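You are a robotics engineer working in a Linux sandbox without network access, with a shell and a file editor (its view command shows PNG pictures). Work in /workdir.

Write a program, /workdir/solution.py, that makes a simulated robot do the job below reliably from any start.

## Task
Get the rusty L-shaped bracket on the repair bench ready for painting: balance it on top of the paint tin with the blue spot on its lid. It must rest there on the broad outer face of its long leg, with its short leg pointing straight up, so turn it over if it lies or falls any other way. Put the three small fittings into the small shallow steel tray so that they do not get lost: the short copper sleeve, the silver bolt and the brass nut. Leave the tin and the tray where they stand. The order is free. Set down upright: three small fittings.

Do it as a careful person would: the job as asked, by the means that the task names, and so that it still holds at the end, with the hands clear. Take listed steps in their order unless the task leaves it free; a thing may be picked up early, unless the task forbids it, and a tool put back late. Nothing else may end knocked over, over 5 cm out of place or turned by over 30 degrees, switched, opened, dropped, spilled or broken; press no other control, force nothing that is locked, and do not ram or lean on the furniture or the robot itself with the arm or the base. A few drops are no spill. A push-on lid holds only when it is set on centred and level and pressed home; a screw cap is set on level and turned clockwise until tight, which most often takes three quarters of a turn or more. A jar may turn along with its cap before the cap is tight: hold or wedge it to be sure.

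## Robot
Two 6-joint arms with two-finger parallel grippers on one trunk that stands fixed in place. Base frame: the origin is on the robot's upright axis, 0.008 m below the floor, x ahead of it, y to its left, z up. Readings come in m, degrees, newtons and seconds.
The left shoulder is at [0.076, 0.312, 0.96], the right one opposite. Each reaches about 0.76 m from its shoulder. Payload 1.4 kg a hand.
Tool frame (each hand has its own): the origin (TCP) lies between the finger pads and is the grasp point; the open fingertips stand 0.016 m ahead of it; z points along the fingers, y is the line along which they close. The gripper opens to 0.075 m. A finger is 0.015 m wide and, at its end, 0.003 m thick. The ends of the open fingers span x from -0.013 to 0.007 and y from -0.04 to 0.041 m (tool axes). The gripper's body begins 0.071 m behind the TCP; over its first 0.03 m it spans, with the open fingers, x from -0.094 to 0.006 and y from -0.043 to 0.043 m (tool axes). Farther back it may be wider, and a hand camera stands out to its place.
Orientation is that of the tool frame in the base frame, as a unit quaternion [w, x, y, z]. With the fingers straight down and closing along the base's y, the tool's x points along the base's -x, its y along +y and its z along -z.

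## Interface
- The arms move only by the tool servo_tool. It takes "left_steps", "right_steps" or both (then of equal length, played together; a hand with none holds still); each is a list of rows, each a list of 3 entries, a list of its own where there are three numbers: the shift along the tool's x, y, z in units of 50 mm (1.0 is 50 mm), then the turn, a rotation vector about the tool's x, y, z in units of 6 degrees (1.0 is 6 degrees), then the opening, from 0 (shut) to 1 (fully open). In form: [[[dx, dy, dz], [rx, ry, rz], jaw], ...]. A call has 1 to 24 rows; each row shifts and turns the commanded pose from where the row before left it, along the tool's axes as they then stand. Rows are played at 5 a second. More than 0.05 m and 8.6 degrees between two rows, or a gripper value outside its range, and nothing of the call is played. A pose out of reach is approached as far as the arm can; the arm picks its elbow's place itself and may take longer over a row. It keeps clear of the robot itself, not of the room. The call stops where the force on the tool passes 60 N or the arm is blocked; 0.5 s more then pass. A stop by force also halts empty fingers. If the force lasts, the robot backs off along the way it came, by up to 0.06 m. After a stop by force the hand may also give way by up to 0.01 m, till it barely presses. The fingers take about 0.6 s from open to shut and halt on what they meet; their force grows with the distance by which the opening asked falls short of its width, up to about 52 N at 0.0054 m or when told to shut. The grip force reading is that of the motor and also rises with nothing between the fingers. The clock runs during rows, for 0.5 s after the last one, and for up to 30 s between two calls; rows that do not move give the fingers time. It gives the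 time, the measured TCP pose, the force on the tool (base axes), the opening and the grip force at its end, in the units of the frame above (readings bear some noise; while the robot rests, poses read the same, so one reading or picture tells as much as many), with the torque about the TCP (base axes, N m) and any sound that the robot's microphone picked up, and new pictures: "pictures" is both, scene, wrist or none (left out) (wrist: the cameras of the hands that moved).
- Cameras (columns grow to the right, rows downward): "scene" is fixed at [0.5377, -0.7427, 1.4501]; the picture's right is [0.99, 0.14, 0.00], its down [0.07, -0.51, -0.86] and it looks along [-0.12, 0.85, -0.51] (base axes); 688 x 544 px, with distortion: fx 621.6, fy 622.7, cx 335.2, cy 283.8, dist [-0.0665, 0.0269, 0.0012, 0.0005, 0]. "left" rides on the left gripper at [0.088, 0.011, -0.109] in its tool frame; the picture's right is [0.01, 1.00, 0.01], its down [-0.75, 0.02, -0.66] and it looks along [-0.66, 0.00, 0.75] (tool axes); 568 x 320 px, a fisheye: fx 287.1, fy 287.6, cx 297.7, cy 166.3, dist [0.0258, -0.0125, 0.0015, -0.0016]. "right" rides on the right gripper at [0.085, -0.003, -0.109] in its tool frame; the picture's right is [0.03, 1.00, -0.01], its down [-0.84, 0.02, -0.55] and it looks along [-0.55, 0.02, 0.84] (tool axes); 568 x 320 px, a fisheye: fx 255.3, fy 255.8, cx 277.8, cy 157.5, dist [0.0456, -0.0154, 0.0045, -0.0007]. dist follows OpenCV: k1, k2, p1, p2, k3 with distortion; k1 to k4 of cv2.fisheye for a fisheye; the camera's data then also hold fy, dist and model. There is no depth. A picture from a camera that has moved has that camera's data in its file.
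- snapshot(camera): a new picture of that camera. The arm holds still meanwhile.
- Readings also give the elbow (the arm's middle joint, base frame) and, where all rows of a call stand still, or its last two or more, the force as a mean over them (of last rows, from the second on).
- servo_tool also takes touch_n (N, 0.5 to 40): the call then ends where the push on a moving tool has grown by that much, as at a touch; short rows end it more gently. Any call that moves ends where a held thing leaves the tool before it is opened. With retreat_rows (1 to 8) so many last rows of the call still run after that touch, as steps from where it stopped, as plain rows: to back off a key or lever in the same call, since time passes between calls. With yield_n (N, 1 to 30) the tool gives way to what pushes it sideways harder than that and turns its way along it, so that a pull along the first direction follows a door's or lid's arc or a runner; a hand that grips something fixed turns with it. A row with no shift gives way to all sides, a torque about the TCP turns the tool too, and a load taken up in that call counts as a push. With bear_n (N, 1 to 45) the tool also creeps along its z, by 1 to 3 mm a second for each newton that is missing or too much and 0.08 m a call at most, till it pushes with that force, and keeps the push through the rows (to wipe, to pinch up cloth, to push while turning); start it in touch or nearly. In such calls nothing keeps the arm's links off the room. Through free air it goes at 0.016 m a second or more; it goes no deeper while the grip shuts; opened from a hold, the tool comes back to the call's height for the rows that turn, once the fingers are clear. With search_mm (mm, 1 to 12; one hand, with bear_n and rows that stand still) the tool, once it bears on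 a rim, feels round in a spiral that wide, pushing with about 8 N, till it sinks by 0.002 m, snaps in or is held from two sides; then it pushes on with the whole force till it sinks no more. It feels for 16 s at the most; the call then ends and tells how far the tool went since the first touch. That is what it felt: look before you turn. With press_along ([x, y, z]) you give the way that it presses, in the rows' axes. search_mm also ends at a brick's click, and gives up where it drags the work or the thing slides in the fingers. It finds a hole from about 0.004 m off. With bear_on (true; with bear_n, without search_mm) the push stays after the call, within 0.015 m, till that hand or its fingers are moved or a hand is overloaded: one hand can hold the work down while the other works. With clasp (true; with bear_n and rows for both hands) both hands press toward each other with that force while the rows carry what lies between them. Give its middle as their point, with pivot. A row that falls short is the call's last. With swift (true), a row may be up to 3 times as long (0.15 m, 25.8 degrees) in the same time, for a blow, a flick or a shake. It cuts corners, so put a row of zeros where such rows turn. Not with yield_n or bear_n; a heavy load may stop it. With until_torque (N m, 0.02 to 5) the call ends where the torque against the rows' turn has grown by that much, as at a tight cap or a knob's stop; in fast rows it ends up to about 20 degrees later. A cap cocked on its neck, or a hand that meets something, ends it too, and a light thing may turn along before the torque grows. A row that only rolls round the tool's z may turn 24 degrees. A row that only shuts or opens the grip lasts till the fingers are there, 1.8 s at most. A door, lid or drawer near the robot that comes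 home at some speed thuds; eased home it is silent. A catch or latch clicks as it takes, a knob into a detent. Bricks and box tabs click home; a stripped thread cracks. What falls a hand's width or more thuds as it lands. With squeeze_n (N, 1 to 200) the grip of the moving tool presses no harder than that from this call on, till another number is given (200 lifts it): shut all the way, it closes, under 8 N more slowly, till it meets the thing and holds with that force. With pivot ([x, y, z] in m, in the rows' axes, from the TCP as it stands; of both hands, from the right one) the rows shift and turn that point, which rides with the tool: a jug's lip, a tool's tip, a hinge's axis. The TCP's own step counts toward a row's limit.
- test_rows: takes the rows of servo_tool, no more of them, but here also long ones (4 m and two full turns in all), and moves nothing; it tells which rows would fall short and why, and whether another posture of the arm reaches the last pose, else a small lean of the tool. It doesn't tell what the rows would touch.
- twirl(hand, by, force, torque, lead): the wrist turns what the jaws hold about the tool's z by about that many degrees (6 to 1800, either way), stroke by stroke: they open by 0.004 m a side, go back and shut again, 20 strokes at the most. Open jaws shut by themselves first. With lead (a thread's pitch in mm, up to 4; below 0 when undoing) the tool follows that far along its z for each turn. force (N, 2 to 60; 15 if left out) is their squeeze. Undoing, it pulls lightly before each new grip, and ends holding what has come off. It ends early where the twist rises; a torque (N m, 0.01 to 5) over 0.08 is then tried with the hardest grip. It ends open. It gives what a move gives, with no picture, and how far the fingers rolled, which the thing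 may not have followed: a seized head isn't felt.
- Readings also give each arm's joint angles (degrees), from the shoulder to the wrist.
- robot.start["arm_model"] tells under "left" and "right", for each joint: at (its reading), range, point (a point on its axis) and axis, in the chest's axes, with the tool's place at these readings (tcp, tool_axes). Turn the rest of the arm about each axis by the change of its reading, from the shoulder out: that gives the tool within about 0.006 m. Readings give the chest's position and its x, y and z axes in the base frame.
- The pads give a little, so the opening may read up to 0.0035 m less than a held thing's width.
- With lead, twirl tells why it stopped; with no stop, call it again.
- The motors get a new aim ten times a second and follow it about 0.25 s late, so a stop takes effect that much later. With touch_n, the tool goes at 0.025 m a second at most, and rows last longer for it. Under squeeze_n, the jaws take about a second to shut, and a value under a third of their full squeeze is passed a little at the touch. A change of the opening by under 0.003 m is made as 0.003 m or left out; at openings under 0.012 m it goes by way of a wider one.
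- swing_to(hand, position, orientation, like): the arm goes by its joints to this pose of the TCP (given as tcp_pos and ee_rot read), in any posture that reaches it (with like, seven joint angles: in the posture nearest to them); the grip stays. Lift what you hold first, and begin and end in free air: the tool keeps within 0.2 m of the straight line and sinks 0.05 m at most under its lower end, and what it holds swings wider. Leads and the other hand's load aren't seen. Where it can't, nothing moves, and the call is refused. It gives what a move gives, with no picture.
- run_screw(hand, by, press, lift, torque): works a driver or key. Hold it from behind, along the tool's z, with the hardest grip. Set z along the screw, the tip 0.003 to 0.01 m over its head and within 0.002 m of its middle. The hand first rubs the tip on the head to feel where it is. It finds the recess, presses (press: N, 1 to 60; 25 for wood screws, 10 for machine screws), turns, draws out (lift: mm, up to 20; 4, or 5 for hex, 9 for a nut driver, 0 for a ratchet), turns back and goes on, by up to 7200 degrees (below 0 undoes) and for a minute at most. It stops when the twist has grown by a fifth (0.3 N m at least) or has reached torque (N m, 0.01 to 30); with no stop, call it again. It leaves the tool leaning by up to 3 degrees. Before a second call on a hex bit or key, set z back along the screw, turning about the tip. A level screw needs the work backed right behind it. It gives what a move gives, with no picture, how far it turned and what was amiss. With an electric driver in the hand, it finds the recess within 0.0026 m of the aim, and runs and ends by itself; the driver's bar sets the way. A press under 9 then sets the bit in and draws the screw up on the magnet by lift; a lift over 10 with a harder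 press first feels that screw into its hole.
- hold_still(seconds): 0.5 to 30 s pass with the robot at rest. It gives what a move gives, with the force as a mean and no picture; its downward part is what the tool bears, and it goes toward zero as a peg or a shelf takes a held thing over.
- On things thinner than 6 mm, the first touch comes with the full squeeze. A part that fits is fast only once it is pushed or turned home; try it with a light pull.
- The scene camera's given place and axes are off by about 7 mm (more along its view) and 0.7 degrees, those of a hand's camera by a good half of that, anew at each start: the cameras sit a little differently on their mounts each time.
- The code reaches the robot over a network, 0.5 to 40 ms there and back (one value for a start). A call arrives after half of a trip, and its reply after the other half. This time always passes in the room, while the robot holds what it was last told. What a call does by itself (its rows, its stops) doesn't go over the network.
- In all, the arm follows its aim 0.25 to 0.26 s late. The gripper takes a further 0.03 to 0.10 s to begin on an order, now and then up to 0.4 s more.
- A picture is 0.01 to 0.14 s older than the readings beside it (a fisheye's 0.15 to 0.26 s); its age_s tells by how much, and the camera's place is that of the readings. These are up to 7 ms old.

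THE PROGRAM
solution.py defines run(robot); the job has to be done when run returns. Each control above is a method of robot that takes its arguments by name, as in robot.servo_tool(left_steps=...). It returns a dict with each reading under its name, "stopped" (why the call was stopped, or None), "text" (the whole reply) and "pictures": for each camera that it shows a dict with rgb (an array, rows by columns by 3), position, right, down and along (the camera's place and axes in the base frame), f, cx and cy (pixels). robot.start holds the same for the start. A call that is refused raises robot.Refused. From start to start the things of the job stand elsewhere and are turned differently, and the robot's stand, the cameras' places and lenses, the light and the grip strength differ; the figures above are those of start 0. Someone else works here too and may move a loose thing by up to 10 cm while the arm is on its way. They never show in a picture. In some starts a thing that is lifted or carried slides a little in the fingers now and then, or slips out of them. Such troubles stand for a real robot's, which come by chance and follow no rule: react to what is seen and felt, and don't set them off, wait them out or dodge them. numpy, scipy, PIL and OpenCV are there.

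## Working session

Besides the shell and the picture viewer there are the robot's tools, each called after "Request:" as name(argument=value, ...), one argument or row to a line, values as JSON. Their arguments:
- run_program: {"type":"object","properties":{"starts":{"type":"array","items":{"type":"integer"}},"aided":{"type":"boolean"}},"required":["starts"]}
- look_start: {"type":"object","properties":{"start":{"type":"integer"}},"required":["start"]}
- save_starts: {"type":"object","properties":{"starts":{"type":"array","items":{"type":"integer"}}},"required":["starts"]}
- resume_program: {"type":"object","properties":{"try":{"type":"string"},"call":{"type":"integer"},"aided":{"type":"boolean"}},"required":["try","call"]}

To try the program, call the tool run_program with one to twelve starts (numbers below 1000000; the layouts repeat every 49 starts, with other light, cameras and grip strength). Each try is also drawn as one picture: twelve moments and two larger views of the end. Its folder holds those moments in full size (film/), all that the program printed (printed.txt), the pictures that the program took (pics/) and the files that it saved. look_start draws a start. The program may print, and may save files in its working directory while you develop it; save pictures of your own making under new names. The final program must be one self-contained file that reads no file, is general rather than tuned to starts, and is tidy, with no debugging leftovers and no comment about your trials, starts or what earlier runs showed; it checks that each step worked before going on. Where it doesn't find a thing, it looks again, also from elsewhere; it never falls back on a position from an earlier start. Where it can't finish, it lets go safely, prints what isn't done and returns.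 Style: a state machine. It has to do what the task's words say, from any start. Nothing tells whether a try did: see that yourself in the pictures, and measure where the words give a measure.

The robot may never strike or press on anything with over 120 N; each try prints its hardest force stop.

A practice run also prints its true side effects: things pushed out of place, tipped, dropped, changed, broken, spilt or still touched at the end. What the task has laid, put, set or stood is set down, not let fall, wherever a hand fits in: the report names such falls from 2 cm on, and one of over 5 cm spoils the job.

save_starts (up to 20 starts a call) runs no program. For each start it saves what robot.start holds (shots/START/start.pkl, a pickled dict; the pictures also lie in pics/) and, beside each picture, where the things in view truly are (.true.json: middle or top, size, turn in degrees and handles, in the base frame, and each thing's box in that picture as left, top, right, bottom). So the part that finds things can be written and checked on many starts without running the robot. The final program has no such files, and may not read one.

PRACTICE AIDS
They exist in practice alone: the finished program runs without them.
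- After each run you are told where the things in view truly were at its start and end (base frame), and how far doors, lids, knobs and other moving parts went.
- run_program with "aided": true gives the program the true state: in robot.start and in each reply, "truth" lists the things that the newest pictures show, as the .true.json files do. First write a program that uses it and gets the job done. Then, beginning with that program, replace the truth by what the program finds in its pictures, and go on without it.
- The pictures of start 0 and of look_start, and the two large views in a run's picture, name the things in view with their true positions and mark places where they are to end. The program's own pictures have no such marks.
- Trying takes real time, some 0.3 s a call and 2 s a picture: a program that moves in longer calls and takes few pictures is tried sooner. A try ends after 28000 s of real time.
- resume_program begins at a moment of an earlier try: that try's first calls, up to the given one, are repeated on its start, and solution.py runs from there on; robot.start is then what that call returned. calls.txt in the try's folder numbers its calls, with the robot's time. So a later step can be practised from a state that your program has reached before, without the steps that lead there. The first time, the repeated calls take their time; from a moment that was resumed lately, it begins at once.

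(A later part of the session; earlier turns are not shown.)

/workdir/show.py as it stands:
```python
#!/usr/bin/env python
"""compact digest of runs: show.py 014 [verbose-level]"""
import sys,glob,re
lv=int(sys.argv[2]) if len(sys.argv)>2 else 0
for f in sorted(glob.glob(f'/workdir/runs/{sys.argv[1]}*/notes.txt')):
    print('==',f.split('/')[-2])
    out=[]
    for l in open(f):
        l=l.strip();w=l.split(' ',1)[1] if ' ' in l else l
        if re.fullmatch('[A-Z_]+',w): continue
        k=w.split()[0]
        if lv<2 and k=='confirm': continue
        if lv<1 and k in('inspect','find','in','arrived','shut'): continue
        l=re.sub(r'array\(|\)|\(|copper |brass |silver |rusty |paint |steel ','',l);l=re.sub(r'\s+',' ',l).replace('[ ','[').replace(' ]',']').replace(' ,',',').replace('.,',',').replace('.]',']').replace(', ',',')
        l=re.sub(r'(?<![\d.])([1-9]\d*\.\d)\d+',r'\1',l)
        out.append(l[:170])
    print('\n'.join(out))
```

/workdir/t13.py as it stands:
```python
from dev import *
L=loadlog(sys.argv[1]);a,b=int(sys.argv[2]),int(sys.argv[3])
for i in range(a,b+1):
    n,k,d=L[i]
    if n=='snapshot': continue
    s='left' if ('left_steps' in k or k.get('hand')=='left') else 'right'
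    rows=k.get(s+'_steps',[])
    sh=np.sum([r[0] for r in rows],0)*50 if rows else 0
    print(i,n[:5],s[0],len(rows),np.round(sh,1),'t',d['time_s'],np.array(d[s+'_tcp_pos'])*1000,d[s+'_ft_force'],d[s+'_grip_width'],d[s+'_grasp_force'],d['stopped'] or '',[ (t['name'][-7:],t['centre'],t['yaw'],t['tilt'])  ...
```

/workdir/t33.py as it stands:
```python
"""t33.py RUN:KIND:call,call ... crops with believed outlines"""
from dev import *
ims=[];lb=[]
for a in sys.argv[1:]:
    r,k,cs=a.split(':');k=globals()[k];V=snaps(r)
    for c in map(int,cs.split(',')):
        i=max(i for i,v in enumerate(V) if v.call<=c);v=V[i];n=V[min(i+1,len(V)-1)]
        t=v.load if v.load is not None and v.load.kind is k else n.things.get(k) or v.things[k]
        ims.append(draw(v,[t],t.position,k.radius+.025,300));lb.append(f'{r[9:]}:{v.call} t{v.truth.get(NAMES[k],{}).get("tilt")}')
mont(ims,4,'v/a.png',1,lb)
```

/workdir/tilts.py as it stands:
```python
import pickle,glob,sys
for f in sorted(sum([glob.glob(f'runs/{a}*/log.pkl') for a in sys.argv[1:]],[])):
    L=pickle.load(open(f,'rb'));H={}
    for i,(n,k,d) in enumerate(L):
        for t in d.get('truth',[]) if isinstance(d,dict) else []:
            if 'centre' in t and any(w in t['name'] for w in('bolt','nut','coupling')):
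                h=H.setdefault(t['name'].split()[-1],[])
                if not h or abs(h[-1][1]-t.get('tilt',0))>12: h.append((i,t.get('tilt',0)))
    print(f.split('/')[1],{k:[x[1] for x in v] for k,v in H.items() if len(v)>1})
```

Request:
run_program(
  starts=[97,55,63,68,76,77,96],
  aided=true,
)

```text
start 97: the program ran to its end; ended at 610 s after 271 calls; force stops 0; side effects: none; picture: runs/027_start97/film.png
truly, at the start (base frame, m): rusty bracket middle [0.341, -0.207, 0.92], turned -72.0 degrees; bedroom paint tin middle [0.519, -0.166, 0.951], turned 150.0 degrees; large bolt middle [0.573, 0.041, 0.896], turned -21.0 degrees; drip tray top [0.374, -0.054, 0.894], turned 77.0 degrees; large brass nut middle [0.563, 0.16, 0.896], turned 81.0 degrees; large coupling middle [0.63, 0.02, 0.903], turned 26.0 degrees; expired card middle [0.487, 0.469, 0.943], turned -107.0 degrees; expired card middle [0.51, 0.462, 0.943], turned -107.0 degrees; expired card middle [0.534, 0.454, 0.943], turned -107.0 degrees; card stand middle [0.525, 0.457, 0.905], turned -107.0 degrees; expired card middle [0.563, 0.445, 0.943], turned -107.0 degrees; wire wheel middle [0.521, -0.606, 1.04], turned to 0.0 degrees (shut 0.0, open 360.0); wire wheel switch middle [0.424, -0.745, 0.935], turned to -0.0 degrees (shut 0.0, open 50.0); drip tray middle [0.374, -0.054, 0.897], turned 77.0 degrees; paint shaker door middle [0.677, 0.144, 1.095], turned to 0.0 degrees (shut 0.0, open 110.0); shredder switch middle [0.721, 0.438, 1.048], turned to 0.0 degrees (shut 0.0, open 50.0)
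truly, at the end (base frame, m): rusty bracket middle [0.534, -0.172, 1.042], turned -21.0 degrees; bedroom paint tin middle [0.519, -0.166, 0.951], turned 150.0 degrees; large bolt middle [0.378, -0.062, 0.9], turned -14.0 degrees; drip tray top [0.372, -0.058, 0.894], turned 76.0 degrees; large brass nut middle [0.369, -0.085, 0.899], turned 1.0 degrees; large coupling middle [0.376, -0.036, 0.906], turned -58.0 degrees; expired card middle [0.487, 0.469, 0.943], turned -107.0 degrees; wire wheel middle [0.521, -0.606, 1.04], turned to 0.0 degrees (shut 0.0, open 360.0); expired card middle [0.51, 0.462, 0.943], turned -107.0 degrees; expired card middle [0.534, 0.454, 0.943], turned -107.0 degrees; card stand middle [0.525, 0.457, 0.905], turned -107.0 degrees; expired card middle [0.563, 0.445, 0.943], turned -107.0 degrees; wire wheel switch middle [0.424, -0.745, 0.935], turned to -0.0 degrees (shut 0.0, open 50.0); ultrasonic cleaner start button middle [0.66, -0.26, 0.93], slid to -0.0 (shut 0.0, open 0.004); shredder switch middle [0.721, 0.438, 1.048], turned to 0.0 degrees (shut 0.0, open 50.0)
truly, parts that move: wire wheel turns from 0 (shut) to 360 (open) degrees: 0 at the start, 0 to 0 on the way, 0 at the end; wire wheel switch turns from 0 (shut) to 50 (open) degrees: -0 at the start, -0 to -0 on the way, -0 at the end; paint shaker door turns from 0 (shut) to 110 (open) degrees: 0 at the start, 0 to 0 on the way, 0 at the end; shredder switch turns from 0 (shut) to 50 (open) degrees: 0 at the start, 0 to 0 on the way, 0 at the end; ultrasonic cleaner start button slides from 0 (shut) to 4 (open) mm: -0 at the start, -0 to -0 on the way, -0 at the end; paint shaker start button slides from 0 (shut) to 4 (open) mm: -0 at the start, -0 to -0 on the way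, -0 at the end; paint shaker cradle turns from -12 (shut) to 12 (open) degrees: 0 at the start, 0 to 0 on the way, 0 at the end; spare washers drawer slides from 0 (shut) to 112 (open) mm: 0 at the start, 0 to 0 on the way, 0 at the end
Done: the bracket rests on the tin and the fittings are in the tray.

start 55: the program ran to its end; ended at 565 s after 264 calls; force stops 0; side effects: none; picture: runs/027_start55/film.png
truly, at the start (base frame, m): rusty bracket middle [0.547, -0.533, 0.937], turned -108.0 degrees; bedroom paint tin middle [0.603, -0.352, 0.968], turned -40.0 degrees; large bolt middle [0.69, -0.037, 0.913], turned -58.0 degrees; drip tray top [0.509, -0.099, 0.911], turned 65.0 degrees; large brass nut middle [0.605, 0.083, 0.912], turned -130.0 degrees; large coupling middle [0.522, 0.072, 0.92], turned 169.0 degrees; expired card middle [0.446, 0.569, 0.96], turned -102.0 degrees; card stand middle [0.485, 0.56, 0.922], turned -102.0 degrees; wire wheel switch middle [0.539, -0.738, 0.952], turned to -0.0 degrees (shut 0.0, open 50.0); expired card middle [0.47, 0.564, 0.96], turned -102.0 degrees; expired card middle [0.494, 0.558, 0.96], turned -102.0 degrees; expired card middle [0.524, 0.552, 0.96], turned -102.0 degrees; wire wheel middle [0.624, -0.591, 1.058], turned to 0.0 degrees (shut 0.0, open 360.0); drip tray middle [0.509, -0.099, 0.914], turned 65.0 degrees
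truly, at the end (base frame, m): rusty bracket middle [0.61, -0.365, 1.059], turned -85.0 degrees; bedroom paint tin middle [0.603, -0.352, 0.968], turned -40.0 degrees; large bolt middle [0.531, -0.103, 0.917], turned -117.0 degrees; drip tray top [0.515, -0.098, 0.911], turned 66.0 degrees; large brass nut middle [0.511, -0.072, 0.916], turned -176.0 degrees; large coupling middle [0.496, -0.113, 0.924], turned 91.0 degrees; expired card middle [0.446, 0.569, 0.96], turned -102.0 degrees; expired card middle [0.47, 0.564, 0.96], turned -102.0 degrees; expired card middle [0.494, 0.558, 0.96], turned -102.0 degrees; expired card middle [0.524, 0.552, 0.96], turned -102.0 degrees; wire wheel middle [0.624, -0.591, 1.058], turned to 0.0 degrees (shut 0.0, open 360.0); wire wheel switch middle [0.539, -0.738, 0.952], turned to -0.0 degrees (shut 0.0, open 50.0); shredder switch middle [0.733, 0.466, 1.065], turned to 0.0 degrees (shut 0.0, open 50.0)
truly, parts that move: wire wheel switch turns from 0 (shut) to 50 (open) degrees: -0 at the start, -0 to -0 on the way, -0 at the end; wire wheel turns from 0 (shut) to 360 (open) degrees: 0 at the start, 0 to 0 on the way, 0 at the end; shredder switch turns from 0 (shut) to 50 (open) degrees: 0 at the start, 0 to 0 on the way, 0 at the end; paint shaker door turns from 0 (shut) to 110 (open) degrees: 0 at the start, 0 to 0 on the way, 0 at the end; paint shaker start button slides from 0 (shut) to 4 (open) mm: -0 at the start, -0 to -0 on the way, -0 at the end; ultrasonic cleaner start button slides from 0 (shut) to 4 (open) mm: -0 at the start, -0 to -0 on the way, -0 at the end; paint shaker cradle turns from -12 (shut) to 12 (open) degrees: 0 at the start, 0 to 0 on the way, 0 at the end; paint shaker clamp slides from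 0 (shut) to 36 (open) mm: 0 at the start, 0 to 0 on the way, 0 at the end
Done: the bracket rests on the tin and the fittings are in the tray.

start 63: the program ran to its end; ended at 752 s after 354 calls; force stops 0; side effects: none; picture: runs/027_start63/film.png
truly, at the start (base frame, m): rusty bracket middle [0.617, -0.153, 0.93], turned 51.0 degrees; bedroom paint tin middle [0.478, -0.011, 0.961], turned -115.0 degrees; large bolt middle [0.575, 0.076, 0.906], turned -112.0 degrees; drip tray top [0.476, 0.237, 0.904], turned 69.0 degrees; large brass nut middle [0.586, 0.303, 0.905], turned -113.0 degrees; large coupling middle [0.724, 0.198, 0.913], turned -143.0 degrees; drip tray middle [0.476, 0.237, 0.907], turned 69.0 degrees; expired card middle [0.561, 0.519, 0.953], turned -127.0 degrees; card stand middle [0.593, 0.495, 0.915], turned -127.0 degrees; expired card middle [0.581, 0.504, 0.953], turned -127.0 degrees; expired card middle [0.601, 0.49, 0.953], turned -127.0 degrees; expired card middle [0.625, 0.471, 0.953], turned -127.0 degrees; ultrasonic cleaner start button middle [0.718, -0.296, 0.94], slid to -0.0 (shut 0.0, open 0.004)
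truly, at the end (base frame, m): rusty bracket middle [0.478, 0.003, 1.052], turned 101.0 degrees; bedroom paint tin middle [0.478, -0.011, 0.961], turned -115.0 degrees; large bolt middle [0.475, 0.217, 0.91], turned -20.0 degrees; drip tray top [0.476, 0.236, 0.904], turned 69.0 degrees; large brass nut middle [0.494, 0.23, 0.909], turned -112.0 degrees; large coupling middle [0.475, 0.258, 0.916], turned 159.0 degrees; expired card middle [0.561, 0.519, 0.953], turned -127.0 degrees; expired card middle [0.581, 0.504, 0.953], turned -127.0 degrees; expired card middle [0.601, 0.49, 0.953], turned -127.0 degrees; wire wheel middle [0.583, -0.644, 1.05], turned to 0.0 degrees (shut 0.0, open 360.0); drip tray middle [0.476, 0.236, 0.907], turned 69.0 degrees; card stand middle [0.593, 0.495, 0.915], turned -127.0 degrees; expired card middle [0.625, 0.471, 0.953], turned -127.0 degrees; wire wheel switch middle [0.488, -0.784, 0.945], turned to -0.0 degrees (shut 0.0, open 50.0)
truly, parts that move: ultrasonic cleaner start button slides from 0 (shut) to 4 (open) mm: -0 at the start, -0 to -0 on the way, -0 at the end; wire wheel turns from 0 (shut) to 360 (open) degrees: 0 at the start, 0 to 0 on the way, 0 at the end; wire wheel switch turns from 0 (shut) to 50 (open) degrees: -0 at the start, -0 to -0 on the way, -0 at the end; paint shaker door turns from 0 (shut) to 110 (open) degrees: 0 at the start, 0 to 0 on the way, 0 at the end; shredder switch turns from 0 (shut) to 50 (open) degrees: 0 at the start, 0 to 0 on the way, 0 at the end; paint shaker start button slides from 0 (shut) to 4 (open) mm: -0 at the start, -0 to -0 on the way, -0 at the end; paint shaker clamp slides from 0 (shut) to 36 (open) mm: 0 at the start, 0 to 0 on the way, 0 at the end; paint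 shaker cradle turns from -12 (shut) to 12 (open) degrees: 0 at the start, 0 to 0 on the way, 0 at the end
Done: the bracket rests on the tin and the fittings are in the tray.

start 68: the program ran to its end; ended at 627 s after 308 calls; force stops 0; side effects: none; picture: runs/027_start68/film.png
truly, at the start (base frame, m): rusty bracket middle [0.521, -0.243, 0.935], turned 48.0 degrees; bedroom paint tin middle [0.706, -0.078, 0.966], turned -25.0 degrees; large bolt middle [0.711, 0.009, 0.911], turned 6.0 degrees; drip tray top [0.534, 0.154, 0.909], turned -15.0 degrees; large brass nut middle [0.662, 0.136, 0.91], turned 86.0 degrees; large coupling middle [0.717, 0.115, 0.917], turned 106.0 degrees; drip tray middle [0.534, 0.154, 0.912], turned -15.0 degrees; card stand middle [0.591, 0.378, 0.92], turned -142.0 degrees; expired card middle [0.567, 0.409, 0.958], turned -142.0 degrees; expired card middle [0.582, 0.39, 0.958], turned -142.0 degrees; expired card middle [0.597, 0.37, 0.958], turned -142.0 degrees; expired card middle [0.616, 0.346, 0.958], turned -142.0 degrees
truly, at the end (base frame, m): rusty bracket middle [0.709, -0.065, 1.057], turned 90.0 degrees; bedroom paint tin middle [0.706, -0.078, 0.966], turned -25.0 degrees; large bolt middle [0.528, 0.171, 0.915], turned 0.0 degrees; drip tray top [0.536, 0.153, 0.909], turned -15.0 degrees; large brass nut middle [0.534, 0.145, 0.914], turned 14.0 degrees; large coupling middle [0.569, 0.13, 0.921], turned 95.0 degrees; expired card middle [0.567, 0.409, 0.958], turned -142.0 degrees; expired card middle [0.582, 0.39, 0.958], turned -142.0 degrees; expired card middle [0.597, 0.37, 0.958], turned -142.0 degrees; card stand middle [0.591, 0.378, 0.92], turned -142.0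 degrees; expired card middle [0.616, 0.346, 0.958], turned -142.0 degrees; wire wheel middle [0.657, -0.695, 1.055], turned to 0.0 degrees (shut 0.0, open 360.0); drip tray middle [0.536, 0.153, 0.912], turned -15.0 degrees
truly, parts that move: wire wheel turns from 0 (shut) to 360 (open) degrees: 0 at the start, 0 to 0 on the way, 0 at the end; shredder switch turns from 0 (shut) to 50 (open) degrees: 0 at the start, 0 to 0 on the way, 0 at the end; paint shaker door turns from 0 (shut) to 110 (open) degrees: 0 at the start, 0 to 0 on the way, 0 at the end; paint shaker start button slides from 0 (shut) to 4 (open) mm: -0 at the start, -0 to -0 on the way, -0 at the end; paint shaker clamp slides from 0 (shut) to 36 (open) mm: 0 at the start, 0 to 0 on the way, 0 at the end; ultrasonic cleaner start button slides from 0 (shut) to 4 (open) mm: -0 at the start, -0 to -0 on the way, -0 at the end; paint shaker cradle turns from -12 (shut) to 12 (open) degrees: 0 at the start, 0 to 0 on the way, 0 at the end; wire wheel switch turns from 0 (shut) to 50 (open) degrees: -0 at the start, -0 to -0 on the way, -0 at the end
Done: the bracket rests on the tin and the fittings are in the tray.

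start 76: the program ran to its end; ended at 947 s after 413 calls; force stops 0; side effects: none; picture: runs/027_start76/film.png
truly, at the start (base frame, m): rusty bracket middle [0.685, -0.279, 0.925], turned 81.0 degrees; bedroom paint tin middle [0.465, 0.001, 0.956], turned -141.0 degrees; large bolt middle [0.615, 0.305, 0.901], turned -177.0 degrees; drip tray top [0.572, 0.214, 0.899], turned 75.0 degrees; large brass nut middle [0.669, 0.043, 0.9], turned 76.0 degrees; large coupling middle [0.664, 0.333, 0.908], turned -159.0 degrees; drip tray middle [0.572, 0.214, 0.902], turned 75.0 degrees; expired card middle [0.499, 0.499, 0.948], turned -129.0 degrees; card stand middle [0.53, 0.473, 0.91], turned -129.0 degrees; expired card middle [0.518, 0.483, 0.948], turned -129.0 degrees; expired card middle [0.537, 0.468, 0.948], turned -129.0 degrees; expired card middle [0.56, 0.448, 0.948], turned -129.0 degrees
truly, at the end (base frame, m): rusty bracket middle [0.46, 0.015, 1.047], turned 118.0 degrees; bedroom paint tin middle [0.465, 0.001, 0.956], turned -141.0 degrees; large bolt middle [0.567, 0.185, 0.905], turned 150.0 degrees; drip tray top [0.572, 0.214, 0.899], turned 75.0 degrees; large brass nut middle [0.583, 0.24, 0.904], turned 150.0 degrees; large coupling middle [0.577, 0.207, 0.911], turned -152.0 degrees; expired card middle [0.499, 0.499, 0.948], turned -129.0 degrees; expired card middle [0.518, 0.483, 0.948], turned -129.0 degrees; expired card middle [0.537, 0.468, 0.948], turned -129.0 degrees; card stand middle [0.53, 0.473, 0.91], turned -129.0 degrees; expired card middle [0.56, 0.448, 0.948], turned -129.0 degrees; lid middle [0.375, 0.853, 0.999], turned -120.0 degrees; empty jar middle [0.375, 0.853, 0.939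], turned -120.0 degrees; drip tray middle [0.572, 0.214, 0.902], turned 75.0 degrees; shredder switch middle [0.716, 0.407, 1.053], turned to 0.0 degrees (shut 0.0, open 50.0); wire wheel middle [0.699, -0.655, 1.045], turned to 0.0 degrees (shut 0.0, open 360.0)
truly, parts that move: shredder switch turns from 0 (shut) to 50 (open) degrees: 0 at the start, 0 to 0 on the way, 0 at the end; paint shaker door turns from 0 (shut) to 110 (open) degrees: 0 at the start, 0 to 0 on the way, 0 at the end; wire wheel turns from 0 (shut) to 360 (open) degrees: 0 at the start, 0 to 0 on the way, 0 at the end; paint shaker start button slides from 0 (shut) to 4 (open) mm: -0 at the start, -0 to -0 on the way, -0 at the end; ultrasonic cleaner start button slides from 0 (shut) to 4 (open) mm: -0 at the start, -0 to -0 on the way, -0 at the end; paint shaker clamp slides from 0 (shut) to 36 (open) mm: 0 at the start, 0 to 0 on the way, 0 at the end; onion seed drawer slides from 0 (shut) to 120 (open) mm: 0 at the start, 0 to 0 on the way, 0 at the end; paint shaker cradle turns from -12 (shut) to 12 (open) degrees: 0 at the start, 0 to 0 on the way, 0 at the end
GRIP: the fingers did not meet the silver bolt as they should
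LIFT: the left arm stopped: stopped in row 8 (left hand): the held thing left the tool; the commanded pose is now the measured one
LIFT: the left arm stopped: stopped in row 6 (left hand): the held thing left the tool; the commanded pose is now the measured one
APPROACH: the brass nut is not where it was
Done: the bracket rests on the tin and the fittings are in the tray.

start 77: the program ran to its end; ended at 787 s after 368 calls; force stops 0; side effects: none; picture: runs/027_start77/film.png
truly, at the start (base frame, m): rusty bracket middle [0.668, -0.374, 0.937], turned -101.0 degrees; bedroom paint tin middle [0.637, -0.131, 0.968], turned 8.0 degrees; large bolt middle [0.73, -0.037, 0.913], turned 26.0 degrees; drip tray top [0.502, 0.096, 0.91], turned 84.0 degrees; large brass nut middle [0.519, 0.27, 0.911], turned -125.0 degrees; large coupling middle [0.588, 0.116, 0.918], turned -155.0 degrees; drip tray middle [0.502, 0.096, 0.913], turned 84.0 degrees; expired card middle [0.534, 0.452, 0.96], turned -100.0 degrees; expired card middle [0.559, 0.448, 0.96], turned -100.0 degrees; card stand middle [0.574, 0.445, 0.922], turned -100.0 degrees; expired card middle [0.583, 0.443, 0.96], turned -100.0 degrees; expired card middle [0.613, 0.438, 0.96], turned -100.0 degrees; wire wheel switch middle [0.652, -0.769, 0.951], turned to -0.0 degrees (shut 0.0, open 50.0); wire wheel middle [0.732, -0.62, 1.057], turned to 0.0 degrees (shut 0.0, open 360.0)
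truly, at the end (base frame, m): rusty bracket middle [0.647, -0.142, 1.059], turned -57.0 degrees; bedroom paint tin middle [0.637, -0.131, 0.968], turned 8.0 degrees; large bolt middle [0.521, 0.098, 0.916], turned -82.0 degrees; drip tray top [0.504, 0.095, 0.91], turned 85.0 degrees; large brass nut middle [0.491, 0.095, 0.915], turned -156.0 degrees; large coupling middle [0.501, 0.066, 0.922], turned 117.0 degrees; expired card middle [0.534, 0.452, 0.96], turned -100.0 degrees; expired card middle [0.559, 0.448, 0.96], turned -100.0 degrees; expired card middle [0.583, 0.443, 0.96], turned -100.0 degrees; card stand middle [0.574, 0.445, 0.922], turned -100.0 degrees; expired card middle [0.613, 0.438, 0.96], turned -100.0 degrees
truly, parts that move: wire wheel switch turns from 0 (shut) to 50 (open) degrees: -0 at the start, -0 to -0 on the way, -0 at the end; wire wheel turns from 0 (shut) to 360 (open) degrees: 0 at the start, 0 to 0 on the way, 0 at the end; paint shaker door turns from 0 (shut) to 110 (open) degrees: 0 at the start, 0 to 0 on the way, 0 at the end; paint shaker start button slides from 0 (shut) to 4 (open) mm: -0 at the start, -0 to -0 on the way, -0 at the end; paint shaker clamp slides from 0 (shut) to 36 (open) mm: 0 at the start, 0 to 0 on the way, 0 at the end; ultrasonic cleaner start button slides from 0 (shut) to 4 (open) mm: -0 at the start, -0 to -0 on the way, -0 at the end; paint shaker cradle turns from -12 (shut) to 12 (open) degrees: 0 at the start, 0 to 0 on the way, 0 at the end; shredder switch turns from 0 (shut) to 50 (open) degrees: 0 at the start, 0 to 0 on the way, 0 at the end
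Done: the bracket rests on the tin and the fittings are in the tray.

start 96: the program ran to its end; ended at 608 s after 314 calls; force stops 0; side effects: none; picture: runs/027_start96/film.png
truly, at the start (base frame, m): rusty bracket middle [0.503, -0.556, 0.931], turned -14.0 degrees; bedroom paint tin middle [0.557, -0.373, 0.962], turned 106.0 degrees; large bolt middle [0.671, -0.032, 0.907], turned 53.0 degrees; drip tray top [0.563, -0.188, 0.905], turned 150.0 degrees; large brass nut middle [0.454, -0.036, 0.907], turned 93.0 degrees; large coupling middle [0.576, 0.028, 0.915], turned 121.0 degrees; wire wheel switch middle [0.523, -0.747, 0.946], turned to -0.0 degrees (shut 0.0, open 50.0); expired card middle [0.535, 0.55, 0.954], turned -79.0 degrees; expired card middle [0.559, 0.554, 0.954], turned -79.0 degrees; card stand middle [0.574, 0.557, 0.916], turned -79.0 degrees; expired card middle [0.583, 0.559, 0.954], turned -79.0 degrees; wire wheel middle [0.611, -0.603, 1.052], turned to 0.0 degrees (shut 0.0, open 360.0); expired card middle [0.613, 0.565, 0.954], turned -79.0 degrees
truly, at the end (base frame, m): rusty bracket middle [0.568, -0.363, 1.053], turned 64.0 degrees; bedroom paint tin middle [0.557, -0.373, 0.962], turned 106.0 degrees; large bolt middle [0.566, -0.208, 0.911], turned -29.0 degrees; drip tray top [0.564, -0.189, 0.905], turned 150.0 degrees; large brass nut middle [0.54, -0.171, 0.911], turned 61.0 degrees; large coupling middle [0.572, -0.177, 0.918], turned 100.0 degrees; expired card middle [0.535, 0.55, 0.954], turned -79.0 degrees; expired card middle [0.559, 0.554, 0.954], turned -79.0 degrees; expired card middle [0.583, 0.559, 0.954], turned -79.0 degrees; wire wheel middle [0.611, -0.603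, 1.052], turned to 0.0 degrees (shut 0.0, open 360.0); card stand middle [0.574, 0.557, 0.916], turned -79.0 degrees; expired card middle [0.613, 0.565, 0.954], turned -79.0 degrees; wire wheel switch middle [0.523, -0.747, 0.946], turned to -0.0 degrees (shut 0.0, open 50.0); drip tray middle [0.564, -0.189, 0.908], turned 150.0 degrees; shredder switch middle [0.745, 0.452, 1.059], turned to 0.0 degrees (shut 0.0, open 50.0)
truly, parts that move: wire wheel switch turns from 0 (shut) to 50 (open) degrees: -0 at the start, -0 to -0 on the way, -0 at the end; wire wheel turns from 0 (shut) to 360 (open) degrees: 0 at the start, 0 to 0 on the way, 0 at the end; paint shaker door turns from 0 (shut) to 110 (open) degrees: 0 at the start, 0 to 0 on the way, 0 at the end; paint shaker start button slides from 0 (shut) to 4 (open) mm: -0 at the start, -0 to -0 on the way, -0 at the end; shredder switch turns from 0 (shut) to 50 (open) degrees: 0 at the start, 0 to 0 on the way, 0 at the end; ultrasonic cleaner start button slides from 0 (shut) to 4 (open) mm: -0 at the start, -0 to -0 on the way, -0 at the end; paint shaker clamp slides from 0 (shut) to 36 (open) mm: 0 at the start, 0 to 0 on the way, 0 at the end; paint shaker cradle turns from -12 (shut) to 12 (open) degrees: 0 at the start, 0 to 0 on the way, 0 at the end
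Done: the bracket rests on the tin and the fittings are in the tray.
```

```bash
cd /workdir; python show.py 027_start76 1 | sed -n '11,200p' | cut -c1-190; python tilts.py 027; python slips.py '027*'
```

```text
[44] find bolt [0.68,0,[0.616,0.297,0.899],0.68,0,[0.616,0.297,0.899],0.57,0,[0.616,0.297,0.899]]
[51] inspect tin [0.82,0,0.82,0] [1.0,0.995,[0.467,-0.007,0.953],[1.9,-1.0,0],0]
[56] inspect tray [0.76,0,0.76,0,0.48,0,0.52,0] [1.0,0.98,[0.572,0.207,0.892],[1.5,-0.321,0],0]
[61] inspect bracket [0.79,0,0.79,0,0.59,0,0.59,0] [1.0,0.98,[0.681,-0.29,0.892],[0.472,0.028,0],0]
[67] inspect sleeve [0.89,0,0.89,0,0.89,0,0.89,0] [1.0,1.0,[0.667,0.326,0.905],[0.804,0.15,0],0]
[71] inspect nut [0.81,0,0.81,0,0.81,0,0.81,0] [1.0,1.0,[0.669,0.035,0.897],[0.924,1.1,0],0]
[75] inspect bolt [0.58,0,0.57,0,0.58,0,0.5,0] [1.0,0.98,[0.619,0.299,0.9],[2.2,0.496,-0],0]
[75] plan bolt 0 tray left 11.9 w 9 [[-0,52,48,48,-3,-4],35,0.0,[-5,44,62,45,14,23],25,0.0]
[89] arrived -1.1 [0.079 0.166 1.1] [0.166 -0.102 0.027]
[90] shut 0.0153 0.0086 35.1
[90] TROUBLE the fingers did not meet the bolt as they should
[99] inspect bolt [0.64,0,0.65,0,0.64,0,0.48,0] [1.0,0.984,[0.619,0.299,0.901],[0.391,0.56,-0],0]
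[99] plan bolt 0 tray left 11.5 w 9 [[-3,40,75,21,-11,-0],35,0.14,[-5,31,89,17,12,24],19,0.14]
[115] arrived -0.2 [-0.811 -0.289 -0.133] [-0.148 -0.412 0.511]
[116] shut 0.0087 0.0086 38.6
[117] TROUBLE the left arm stopped: stopped in row 8 left hand: the held thing left the tool; the commanded pose is now the measured one
[125] find bolt [0.66,0,[0.61,0.298,0.901],0.65,0,[0.611,0.298,0.901],0.51,0,[0.609,0.298,0.901]]
[130] inspect bolt [0.59,0,0.59,0,0.59,0,0.52,0] [1.0,0.981,[0.611,0.298,0.901],[0.726,0.293,-0],0]
[130] plan bolt 0 tray left 12.1 w 9 [[5,42,68,32,13,-9],35,-0.28,[-9,33,84,25,8,-16],19,-0.28]
[149] arrived -1.3 [-0.895 -0.457 0.591] [0.057 -1.0 0.135]
[150] shut 0.0084 0.0086 38.5
[151] TROUBLE the left arm stopped: stopped in row 6 left hand: the held thing left the tool; the commanded pose is now the measured one
[160] find bolt [0.7,0,[0.607,0.302,0.902],0.69,0,[0.606,0.302,0.902],0.58,0,[0.606,0.302,0.902]]
[164] inspect bolt [0.64,0,0.64,0,0.64,0,0.48,0] [1.0,0.995,[0.606,0.302,0.902],[-0.794,-0.531,-0],0]
[164] plan bolt 0 tray left 12.5 w 9 [[-1,30,96,5,-6,-5],35,0.0,[-9,25,101,6,17,15],19,0.0]
[176] arrived -0.0 [0.098 -0.304 0.038] [0.004 -0.756 0.068]
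[177] shut 0.0087 0.0088 38.4
[179] in hand bolt 0.58 0.58 0.21 [1.6 0.206 2.1] [-1.1 -2.5 1.8]
[182] in hand bolt 0.52 0.53 0.22 [-0.178 0.318 8.0] [-1.5 0.292 -0.261]
[194] down 0.0 [-1.9 0.338 -0.004] [3.3,0.0,2.1]
[206] inspect bolt [0.54,0,0.53,0,0.47,0,0.46,0] [1.0,0.98,[0.567,0.178,0.906],[3.1,-0.737,-0],0]
[206] plan nut 0 tray left 5.1 w 22 [[-24,62,39,29,-5,-5],48,0.0,[-18,53,49,63,-48,-71],32,0.0]
[210] TROUBLE the nut is not where it was
[215] inspect nut [0.02,0] [1.0,1.0,[0.671,0.035,0.899],[4.2,-1.6,0],0]
[226] find nut [0.82,0,[0.629,0.095,0.9],0.81,0,[0.63,0.095,0.9],0.81,0,[0.629,0.095,0.9]]
[230] inspect nut [0.81,0,0.81,0,0.8,0,0.8,0] [1.0,1.0,[0.629,0.094,0.899],[-0.317,-0.365,0],0]
[230] plan nut 0 tray left 5.1 w 24 [[-18,49,60,27,5,5],40,0.0,[-16,48,57,55,-40,-61],34,0.0]
[242] arrived 0.0 [0.055 0.307 -0.06] [-0.5 0.636 0.208]
[243] shut 0.0234 0.0238 31.9
[245] in hand nut 0.8 0.8 0.55 [-1.0 -0.715 0.908] [3.5 3.5 1.7]
[248] in hand nut 0.74 0.73 0.54 [-3.7 -1.1 5.4] [-3.3 2.4 -2.6]
[259] down -0.0 [0.184 -0.284 0.018] [-1.6,-0.3,1.6]
[269] inspect nut [0.79,0,0.8,0,0.79,0,0.79,0] [1.0,1.0,[0.582,0.234,0.903],[-0.08,2.5,0],0]
[269] plan sleeve 0 tray left 2.7 w 23 [[-1,50,56,31,-18,-19],49,0.0,[-19,38,74,38,-36,-46],33,0.0]
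[282] arrived -0.9 [0.631 -0.041 1.0] [0.009 -0.498 -0.247]
[283] shut 0.0237 0.0232 31.6
[285] in hand sleeve 0.85 0.85 0.5 [-0.061 -0.329 0.456] [-1.7 0.377 -0.197]
[288] in hand sleeve 0.84 0.84 0.51 [-0.086 0.133 0.474] [-0.575 0.086 -1.6]
[301] down -0.4 [-1.5 -0.021 0.439] [0.9,0.5,3.4]
[312] inspect sleeve [0.62,0,0.62,0,0.29,1,0.29,1] [1.0,1.0,[0.576,0.202,0.91],[2.2,-0.64,0],0]
[312] plan bracket 0 tin right 0.4 w 5 [[-6,46,58,32,3,3],31,0.0,[29,18,75,44,1,1],31,0.0]
[325] arrived 0.4 [1.3 -0.389 -0.17] [0.007 -0.753 -0.022]
[327] shut 0.0048 0.0049 53.3
[329] in hand bracket 0.3 0.85 0.95 [22.5 1.6 22.1] [-1.5 5.3 -0.056]
[334] in hand bracket 0.86 0.91 0.96 [-0.914 0.19 8.0] [-0.557 -2.0 -0.791]
[342] down 2.6 [-1.4 0.006 -2.6] [3.2,-0.6,0.6]
[352] inspect bracket [0.77,0,0.78,0,0.53,0,0.48,0] [1.0,0.98,[0.684,-0.286,0.894],[3.6,0.789,0],0]
[352] plan bracket 0 tin right 0.4 w 5 [[-6,48,55,33,2,3],31,0.0,[29,18,74,44,1,1],31,0.0]
[367] arrived -2.4 [-0.25 -0.491 2.4] [-0.006 -0.927 -0.067]
[369] shut 0.0048 0.0049 53.0
[371] in hand bracket 0.86 0.86 0.75 [0.91 0.809 0.365] [-1.6 3.6 -1.1]
[377] in hand bracket 0.72 0.74 0.74 [-0.998 -0.014 4.0] [1.3 4.0 0.537]
[377] replan True tin 0
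[381] in hand bracket 0.74 0.75 0.74 [0.383 0.087 1.4] [0.65 4.6 0.051]
[397] down 1.9 [-0.719 -0.812 -1.8] [7.9,5.1,3.2]
[408] inspect bracket [0.59,0,0.59,0,0.3,0,0.28,0] [0.92,0.98,[0.46,0.008,1.0],[2.5,1.5,0],0]
[413] cpu 273 rss 542
027_start55 {}
027_start63 {'bolt': [4, 23, 4]}
027_start68 {}
027_start76 {}
027_start77 {'bolt': [4, 20, 4, 29, 13]}
027_start96 {}
027_start97 {}
027_start76 117 t 348.6 [0.6145 0.3013 0.9432] None prev t 346.1 [0.6251, 0.3056, 0.9098] 0.0
    bolt (103, [0.615, 0.306, 0.901], -175.0, 4) (121, [0.608, 0.305, 0.901], -177.0, 4)
027_start76 151 t 428.2 [0.604  0.3143 0.9295] None prev t 426.0 [0.6125, 0.3087, 0.9102] 0.0
    bolt (134, [0.608, 0.305, 0.901], -177.0, 4) (155, [0.605, 0.309, 0.901], -173.0, 4)
```

```bash
cd /workdir && python t13.py 027_start76 76 182 bolt | grep -E "bolt'|^(8[6-9]|9[0-2]|11[3-7]|14[7-9]|15[01]|17[5-8]) " | cut -c1-210; python t33.py 027_start76:BOLT:75,79,103,134,168,179,182,206 027_start77:BOLT:360,364,366,368 >/dev/null; python show.py 027_start77 1 | grep -E "bolt|TROUB|down" | cut -c1-190; python t13.py 027_start77 70 368 bolt | grep "bolt'" | sed 's/ servo.*\[(/ /' | tr '\n' ' ' | cut -c1-3500
```

```text
81 servo l 2 [0. 0. 0.] t 279.9 [618.4 304.5 955.3] [-0.4, -0.6, 0.3] 0.0351 0.1  [('ge bolt', [0.615, 0.305, 0.901], -177.0, 4)] 
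86 servo l 2 [ 2.4 -0.   3.4] t 286.4 [622.2 307.9 914.6] [2.9, 0.7, 1.3] 0.0351 0.0   
87 servo l 1 [ 0.6 -0.3  1.9] t 287.1 [622.7 307.6 913.6] [1.4, 0.2, 1.5] 0.0351 0.1   
88 servo l 1 [ 0.8 -0.1  1.8] t 287.9 [623.4 307.4 912.7] [3.4, 0.3, 2.0] 0.0351 0.1   
89 servo l 1 [1.2 0.1 1.7] t 288.6 [623.  307.4 909.2] [8.9, 0.5, 3.1] 0.0351 0.0   
90 servo l 3 [0. 0. 0.] t 290.5 [624.  307.6 908.7] [-2.0, 0.7, 0.4] 0.0153 35.1   
91 servo l 3 [0. 0. 0.] t 291.7 [623.9 307.7 908.7] [-3.3, 0.2, -0.3] 0.0213 0.1   
92 servo l 1 [-1.   0.  -1.7] t 292.4 [622.9 307.7 908.9] [-5.4, 0.2, -1.2] 0.0213 0.0   
97 servo l 2 [0. 0. 0.] t 300.9 [604.7 298.8 984.1] [-2.4, 1.3, 0.3] 0.0342 0.0  [('ge bolt', [0.615, 0.306, 0.901], -175.0, 4)] 
99 servo l 2 [0. 0. 0.] t 307.1 [ 653.3  279.1 1038.1] [-5.4, -1.6, -2.9] 0.0342 0.0  [('ge bolt', [0.615, 0.306, 0.901], -175.0, 4)] 
103 servo l 2 [0. 0. 0.] t 331.8 [615.8 299.2 953.9] [-6.8, 0.4, -1.1] 0.0342 0.0  [('ge bolt', [0.615, 0.306, 0.901], -175.0, 4)] 
113 servo l 1 [ 1.  -0.6  1.3] t 342.6 [623.9 305.6 910. ] [0.1, -0.3, 2.6] 0.0222 0.1   
114 servo l 3 [0. 0. 0.] t 343.8 [624.2 305.6 909.2] [-1.5, 0.2, 1.5] 0.0132 0.1   
115 servo l 1 [ 1.4 -0.5  1. ] t 344.5 [624.5 305.5 909.2] [0.0, -0.2, 2.3] 0.0132 0.1   
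116 servo l 3 [0. 0. 0.] t 346.1 [625.1 305.6 909.8] [0.5, 0.0, 1.7] 0.0087 38.6   
117 servo l 8 [-29.7   0.7 -44.8] t 348.6 [614.5 301.3 943.2] [-0.4, -0.3, 0.6] 0.0 41.3 stopped in row 8 (left hand): the held thing left the tool; the commanded pose is now the measured one  
121 servo l 2 [0. 0. 0.] t 356.8 [ 558.4  273.2 1085. ] [-4.8, -0.4, -3.1] 0.0 40.6  [('ge bolt', [0.608, 0.305, 0.901], -177.0, 4)] 
123 servo l 2 [0. 0. 0.] t 363.2 [ 590.3  482.2 1071.9] [5.7, 0.5, 2.8] 0.0 40.9  [('ge bolt', [0.608, 0.305, 0.901], -177.0, 4)] 
125 servo l 2 [0. 0. 0.] t 369.3 [ 551.3  164.8 1054.9] [4.5, -0.6, 2.2] 0.0 40.4  [('ge bolt', [0.608, 0.305, 0.901], -177.0, 4)] 
127 servo l 2 [0. 0. 0.] t 378.1 [640.1 237.9 979. ] [-6.6, -1.1, -1.7] 0.0 40.9  [('ge bolt', [0.608, 0.305, 0.901], -177.0, 4)] 
130 servo l 2 [0. 0. 0.] t 386.7 [627.8 332.5 977.7] [0.3, 0.9, 2.8] 0.0 41.0  [('ge bolt', [0.608, 0.305, 0.901], -177.0, 4)] 
134 servo l 2 [0. 0. 0.] t 409.0 [603.4 317.5 954.1] [-2.5, -0.1, 0.0] 0.0351 0.0  [('ge bolt', [0.608, 0.305, 0.901], -177.0, 4)] 
147 servo l 3 [0. 0. 0.] t 423.2 [612.  308.9 910.1] [-2.8, 0.2, 1.0] 0.0138 0.0   
148 servo l 1 [ 1.  -0.   0.3] t 424.0 [612.  308.9 910.2] [-0.1, 0.1, 2.1] 0.0138 0.1   
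149 servo l 1 [ 1.  -0.   0.3] t 424.7 [612.  308.9 910.1] [1.8, 0.9, 2.3] 0.0138 0.0   
150 servo l 3 [0. 0. 0.] t 426.0 [612.5 308.7 910.2] [4.9, 0.6, 3.7] 0.0084 38.5   
151 servo l 8 [-26.6  -1.9 -47.5] t 428.2 [604.  314.3 929.5] [-0.6, -0.2, -0.1] 0.0 41.0 stopped in row 6 (left hand): the held thing left the tool; the commanded pose is now the measured one  
155 servo l 2 [0. 0. 0.] t 436.9 [ 584.2  214.4 1108.9] [-6.7, 0.5, -3.3] 0.0 40.9  [('ge bolt', [0.605, 0.309, 0.901], -173.0, 4)] 
158 servo l 2 [0. 0. 0.] t 445.3 [ 647.2  348.8 1067. ] [-2.8, -0.6, 0.1] 0.0 40.9  [('ge bolt', [0.605, 0.309, 0.901], -173.0, 4)] 
160 servo l 2 [0. 0. 0.] t 450.7 [ 473.2  415.1 1055.8] [4.7, -0.4, 3.0] 0.0 41.0  [('ge bolt', [0.605, 0.309, 0.901], -173.0, 4)] 
162 servo l 2 [0. 0. 0.] t 460.2 [638.7 293.8 985.9] [-0.4, 0.0, 1.9] 0.0 40.6  [('ge bolt', [0.605, 0.309, 0.901], -173.0, 4)] 
164 servo l 2 [0. 0. 0.] t 464.3 [641.6 192.4 985.2] [-3.2, 1.8, -0.8] 0.0 40.7  [('ge bolt', [0.605, 0.309, 0.901], -173.0, 4)] 
168 servo l 2 [0. 0. 0.] t 488.9 [589.1 305.  950.2] [4.9, -0.1, -0.1] 0.0351 0.1  [('ge bolt', [0.605, 0.309, 0.901], -173.0, 4)] 
175 servo l 1 [1.2 0.1 1.6] t 497.5 [595.6 310.3 908.7] [0.4, -0.7, 1.8] 0.0351 0.1   
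176 servo l 1 [ 1.3 -0.4  1.5] t 498.2 [595.9 310.  906.6] [2.5, -0.1, 3.0] 0.0351 0.0   
177 servo l 3 [0. 0. 0.] t 500.4 [595.4 310.5 905.1] [-2.1, 0.0, 0.9] 0.0087 38.4   
178 servo l 7 [-32.6  -2.3 -40.2] t 502.3 [583.6 308.5 938.8] [1.6, 1.0, -3.9] 0.0087 38.9   
179 servo l 2 [0. 0. 0.] t 503.3 [583.6 308.4 938.7] [-0.8, 0.6, -1.7] 0.0087 38.6  [('ge bolt', [0.593, 0.311, 0.933], -173.0, 2)] 
182 servo l 2 [0. 0. 0.] t 508.4 [548.8 194.8 953.9] [0.9, -0.4, -0.3] 0.0087 38.4  [('ge bolt', [0.557, 0.19, 0.948], 150.0, 3)] 
[43] find bolt [0.52,0,[0.725,-0.036,0.906],0.52,0,[0.725,-0.036,0.906],0.45,0,[0.725,-0.036,0.906]]
[84] inspect bolt [0.67,0,0.67,0,0.68,0,0.56,0] [1.0,0.98,[0.721,-0.034,0.914],[-1.2,-1.2,-0],0]
[123] down -0.3 [-1.1 1.0 0.343] [4.9,-2.1,3.9]
[173] down 0.2 [-0.301 0.798 -0.209] [6.9,0.1,4.5]
[227] down 2.1 [-0.681 -0.411 -2.1] [6.8,2.3,4.1]
[248] inspect bolt [0.62,0,0.62,0,0.62,0,0.5,0] [1.0,0.982,[0.721,-0.035,0.913],[-0.559,-1.2,-0],0]
[248] plan bolt 0 drag left 6.7 w 0 [[-25,71,36,11,23,102],0,0.9,[-29,48,81,-11,19,100],0,0.9]
[263] down 2.4 [-0.35 0.01 -2.3] [0.7,0.5,1.5]
[274] inspect bolt [0.65,0,0.65,0,0.65,0,0.49,0] [1.0,0.992,[0.645,-0.045,0.913],[12.7,-5.1,-0],0]
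[274] plan bolt 0 drag left 3.2 w 0 [[-23,58,58,5,17,-80],0,-0.87,[-15,63,47,12,23,-76],0,-0.87]
[290] down -0.4 [-0.777 0.302 0.424] [-0.4,0.6,1.5]
[304] inspect bolt [0.09,0,0.65,0,0.53,0,0.52,0] [1.0,0.997,[0.67,-0.009,0.913],[-15.9,-33.6,0.053],0]
[304] plan bolt 0 tray left 15.9 w 9 [[-29,63,35,29,-16,-32],46,-0.28,[-9,49,55,69,53,61],19,-0.28]
[324] in hand bolt 0.56 0.52 0.37 [-5.5 -1.3 5.3] [2.0 -3.9 -5.6]
[332] in hand bolt 0.57 0.48 0.42 [2.8 -1.6 -0.417] [4.5 7.6 -3.4]
[349] down 0.3 [-0.383 1.0 -0.301] [5.9,-0.7,3.7]
[361] inspect bolt [0.55,0,0.55,0,0.42,0,0.41,0] [1.0,0.991,[0.511,0.101,0.917],[0.403,-4.6,-0],0]
72 'ge bolt', [0.73, -0.037, 0.913], 26.0, 4)]  74 'ge bolt', [0.73, -0.037, 0.913], 26.0, 4)]  76 'ge bolt', [0.73, -0.037, 0.913], 26.0, 4)]  78 'ge bolt', [0.73, -0.037, 0.913], 26.0, 4)]  80 'ge bolt', [0.73, -0.037, 0.913], 26.0, 4)]  82 'ge bolt', [0.73, -0.037, 0.913], 26.0, 4)]  84 'ge bolt', [0.73, -0.037, 0.913], 26.0, 4)]  90 'ge bolt', [0.73, -0.037, 0.913], 26.0, 4)]  101 'ge bolt', [0.73, -0.037, 0.913], 26.0, 4)]  106 'ge bolt', [0.73, -0.037, 0.913], 26.0, 4)]  132 'ge bolt', [0.73, -0.037, 0.913], 26.0, 4)]  135 'ge bolt', [0.73, -0.037, 0.913], 26.0, 4)]  140 'ge bolt', [0.73, -0.037, 0.913], 26.0, 4)]  151 'ge bolt', [0.73, -0.037, 0.913], 26.0, 4)]  156 'ge bolt', [0.73, -0.037, 0.913], 26.0, 4)]  182 'ge bolt', [0.73, -0.037, 0.913], 26.0, 4)]  185 'ge bolt', [0.73, -0.037, 0.913], 26.0, 4)]  192 'ge bolt', [0.73, -0.037, 0.913], 26.0, 4)]  204 'ge bolt', [0.73, -0.037, 0.913], 26.0, 4)]  209 'ge bolt', [0.73, -0.037, 0.913], 26.0, 4)]  235 'ge bolt', [0.73, -0.037, 0.913], 26.0, 4)]  238 'ge bolt', [0.73, -0.037, 0.913], 26.0, 4)]  240 'ge bolt', [0.73, -0.037, 0.913], 26.0, 4)]  243 'ge bolt', [0.73, -0.037, 0.913], 26.0, 4)]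  245 'ge bolt', [0.73, -0.037, 0.913], 26.0, 4)]  248 'ge bolt', [0.73, -0.037, 0.913], 26.0, 4)]  253 'ge bolt', [0.73, -0.037, 0.913], 26.0, 4)]  272 'ge bolt', [0.654, -0.046, 0.913], 32.0, 4)]  274 'ge bolt', [0.654, -0.046, 0.913], 32.0, 4)]  278 'ge bolt', [0.654, -0.046, 0.913], 32.0, 4)]  301 'ge bolt', [0.679, -0.011, 0.913], 39.0, 4)]  304 'ge bolt', [0.679, -0.011, 0.913], 39.0, 4)]  308 'ge bolt', [0.679, -0.011, 0.913], 39.0, 4)]  324 'ge bolt', [0.669, -0.004, 0.941], 2.0, 12)]  332 'ge bolt', [0.527, 0.112, 0.959], -82.0, 13)]  359 'ge bolt', [0.521, 0.098, 0.916], -82.0, 4)]  361 'ge bolt', [0.521, 0.098, 0.916], -82.0, 4)]  365 'ge bolt', [0.521, 0.098, 0.916], -82.0, 4)]  367 'ge bolt', [0.521, 0.098, 0.916], -82.0, 4)]  
```

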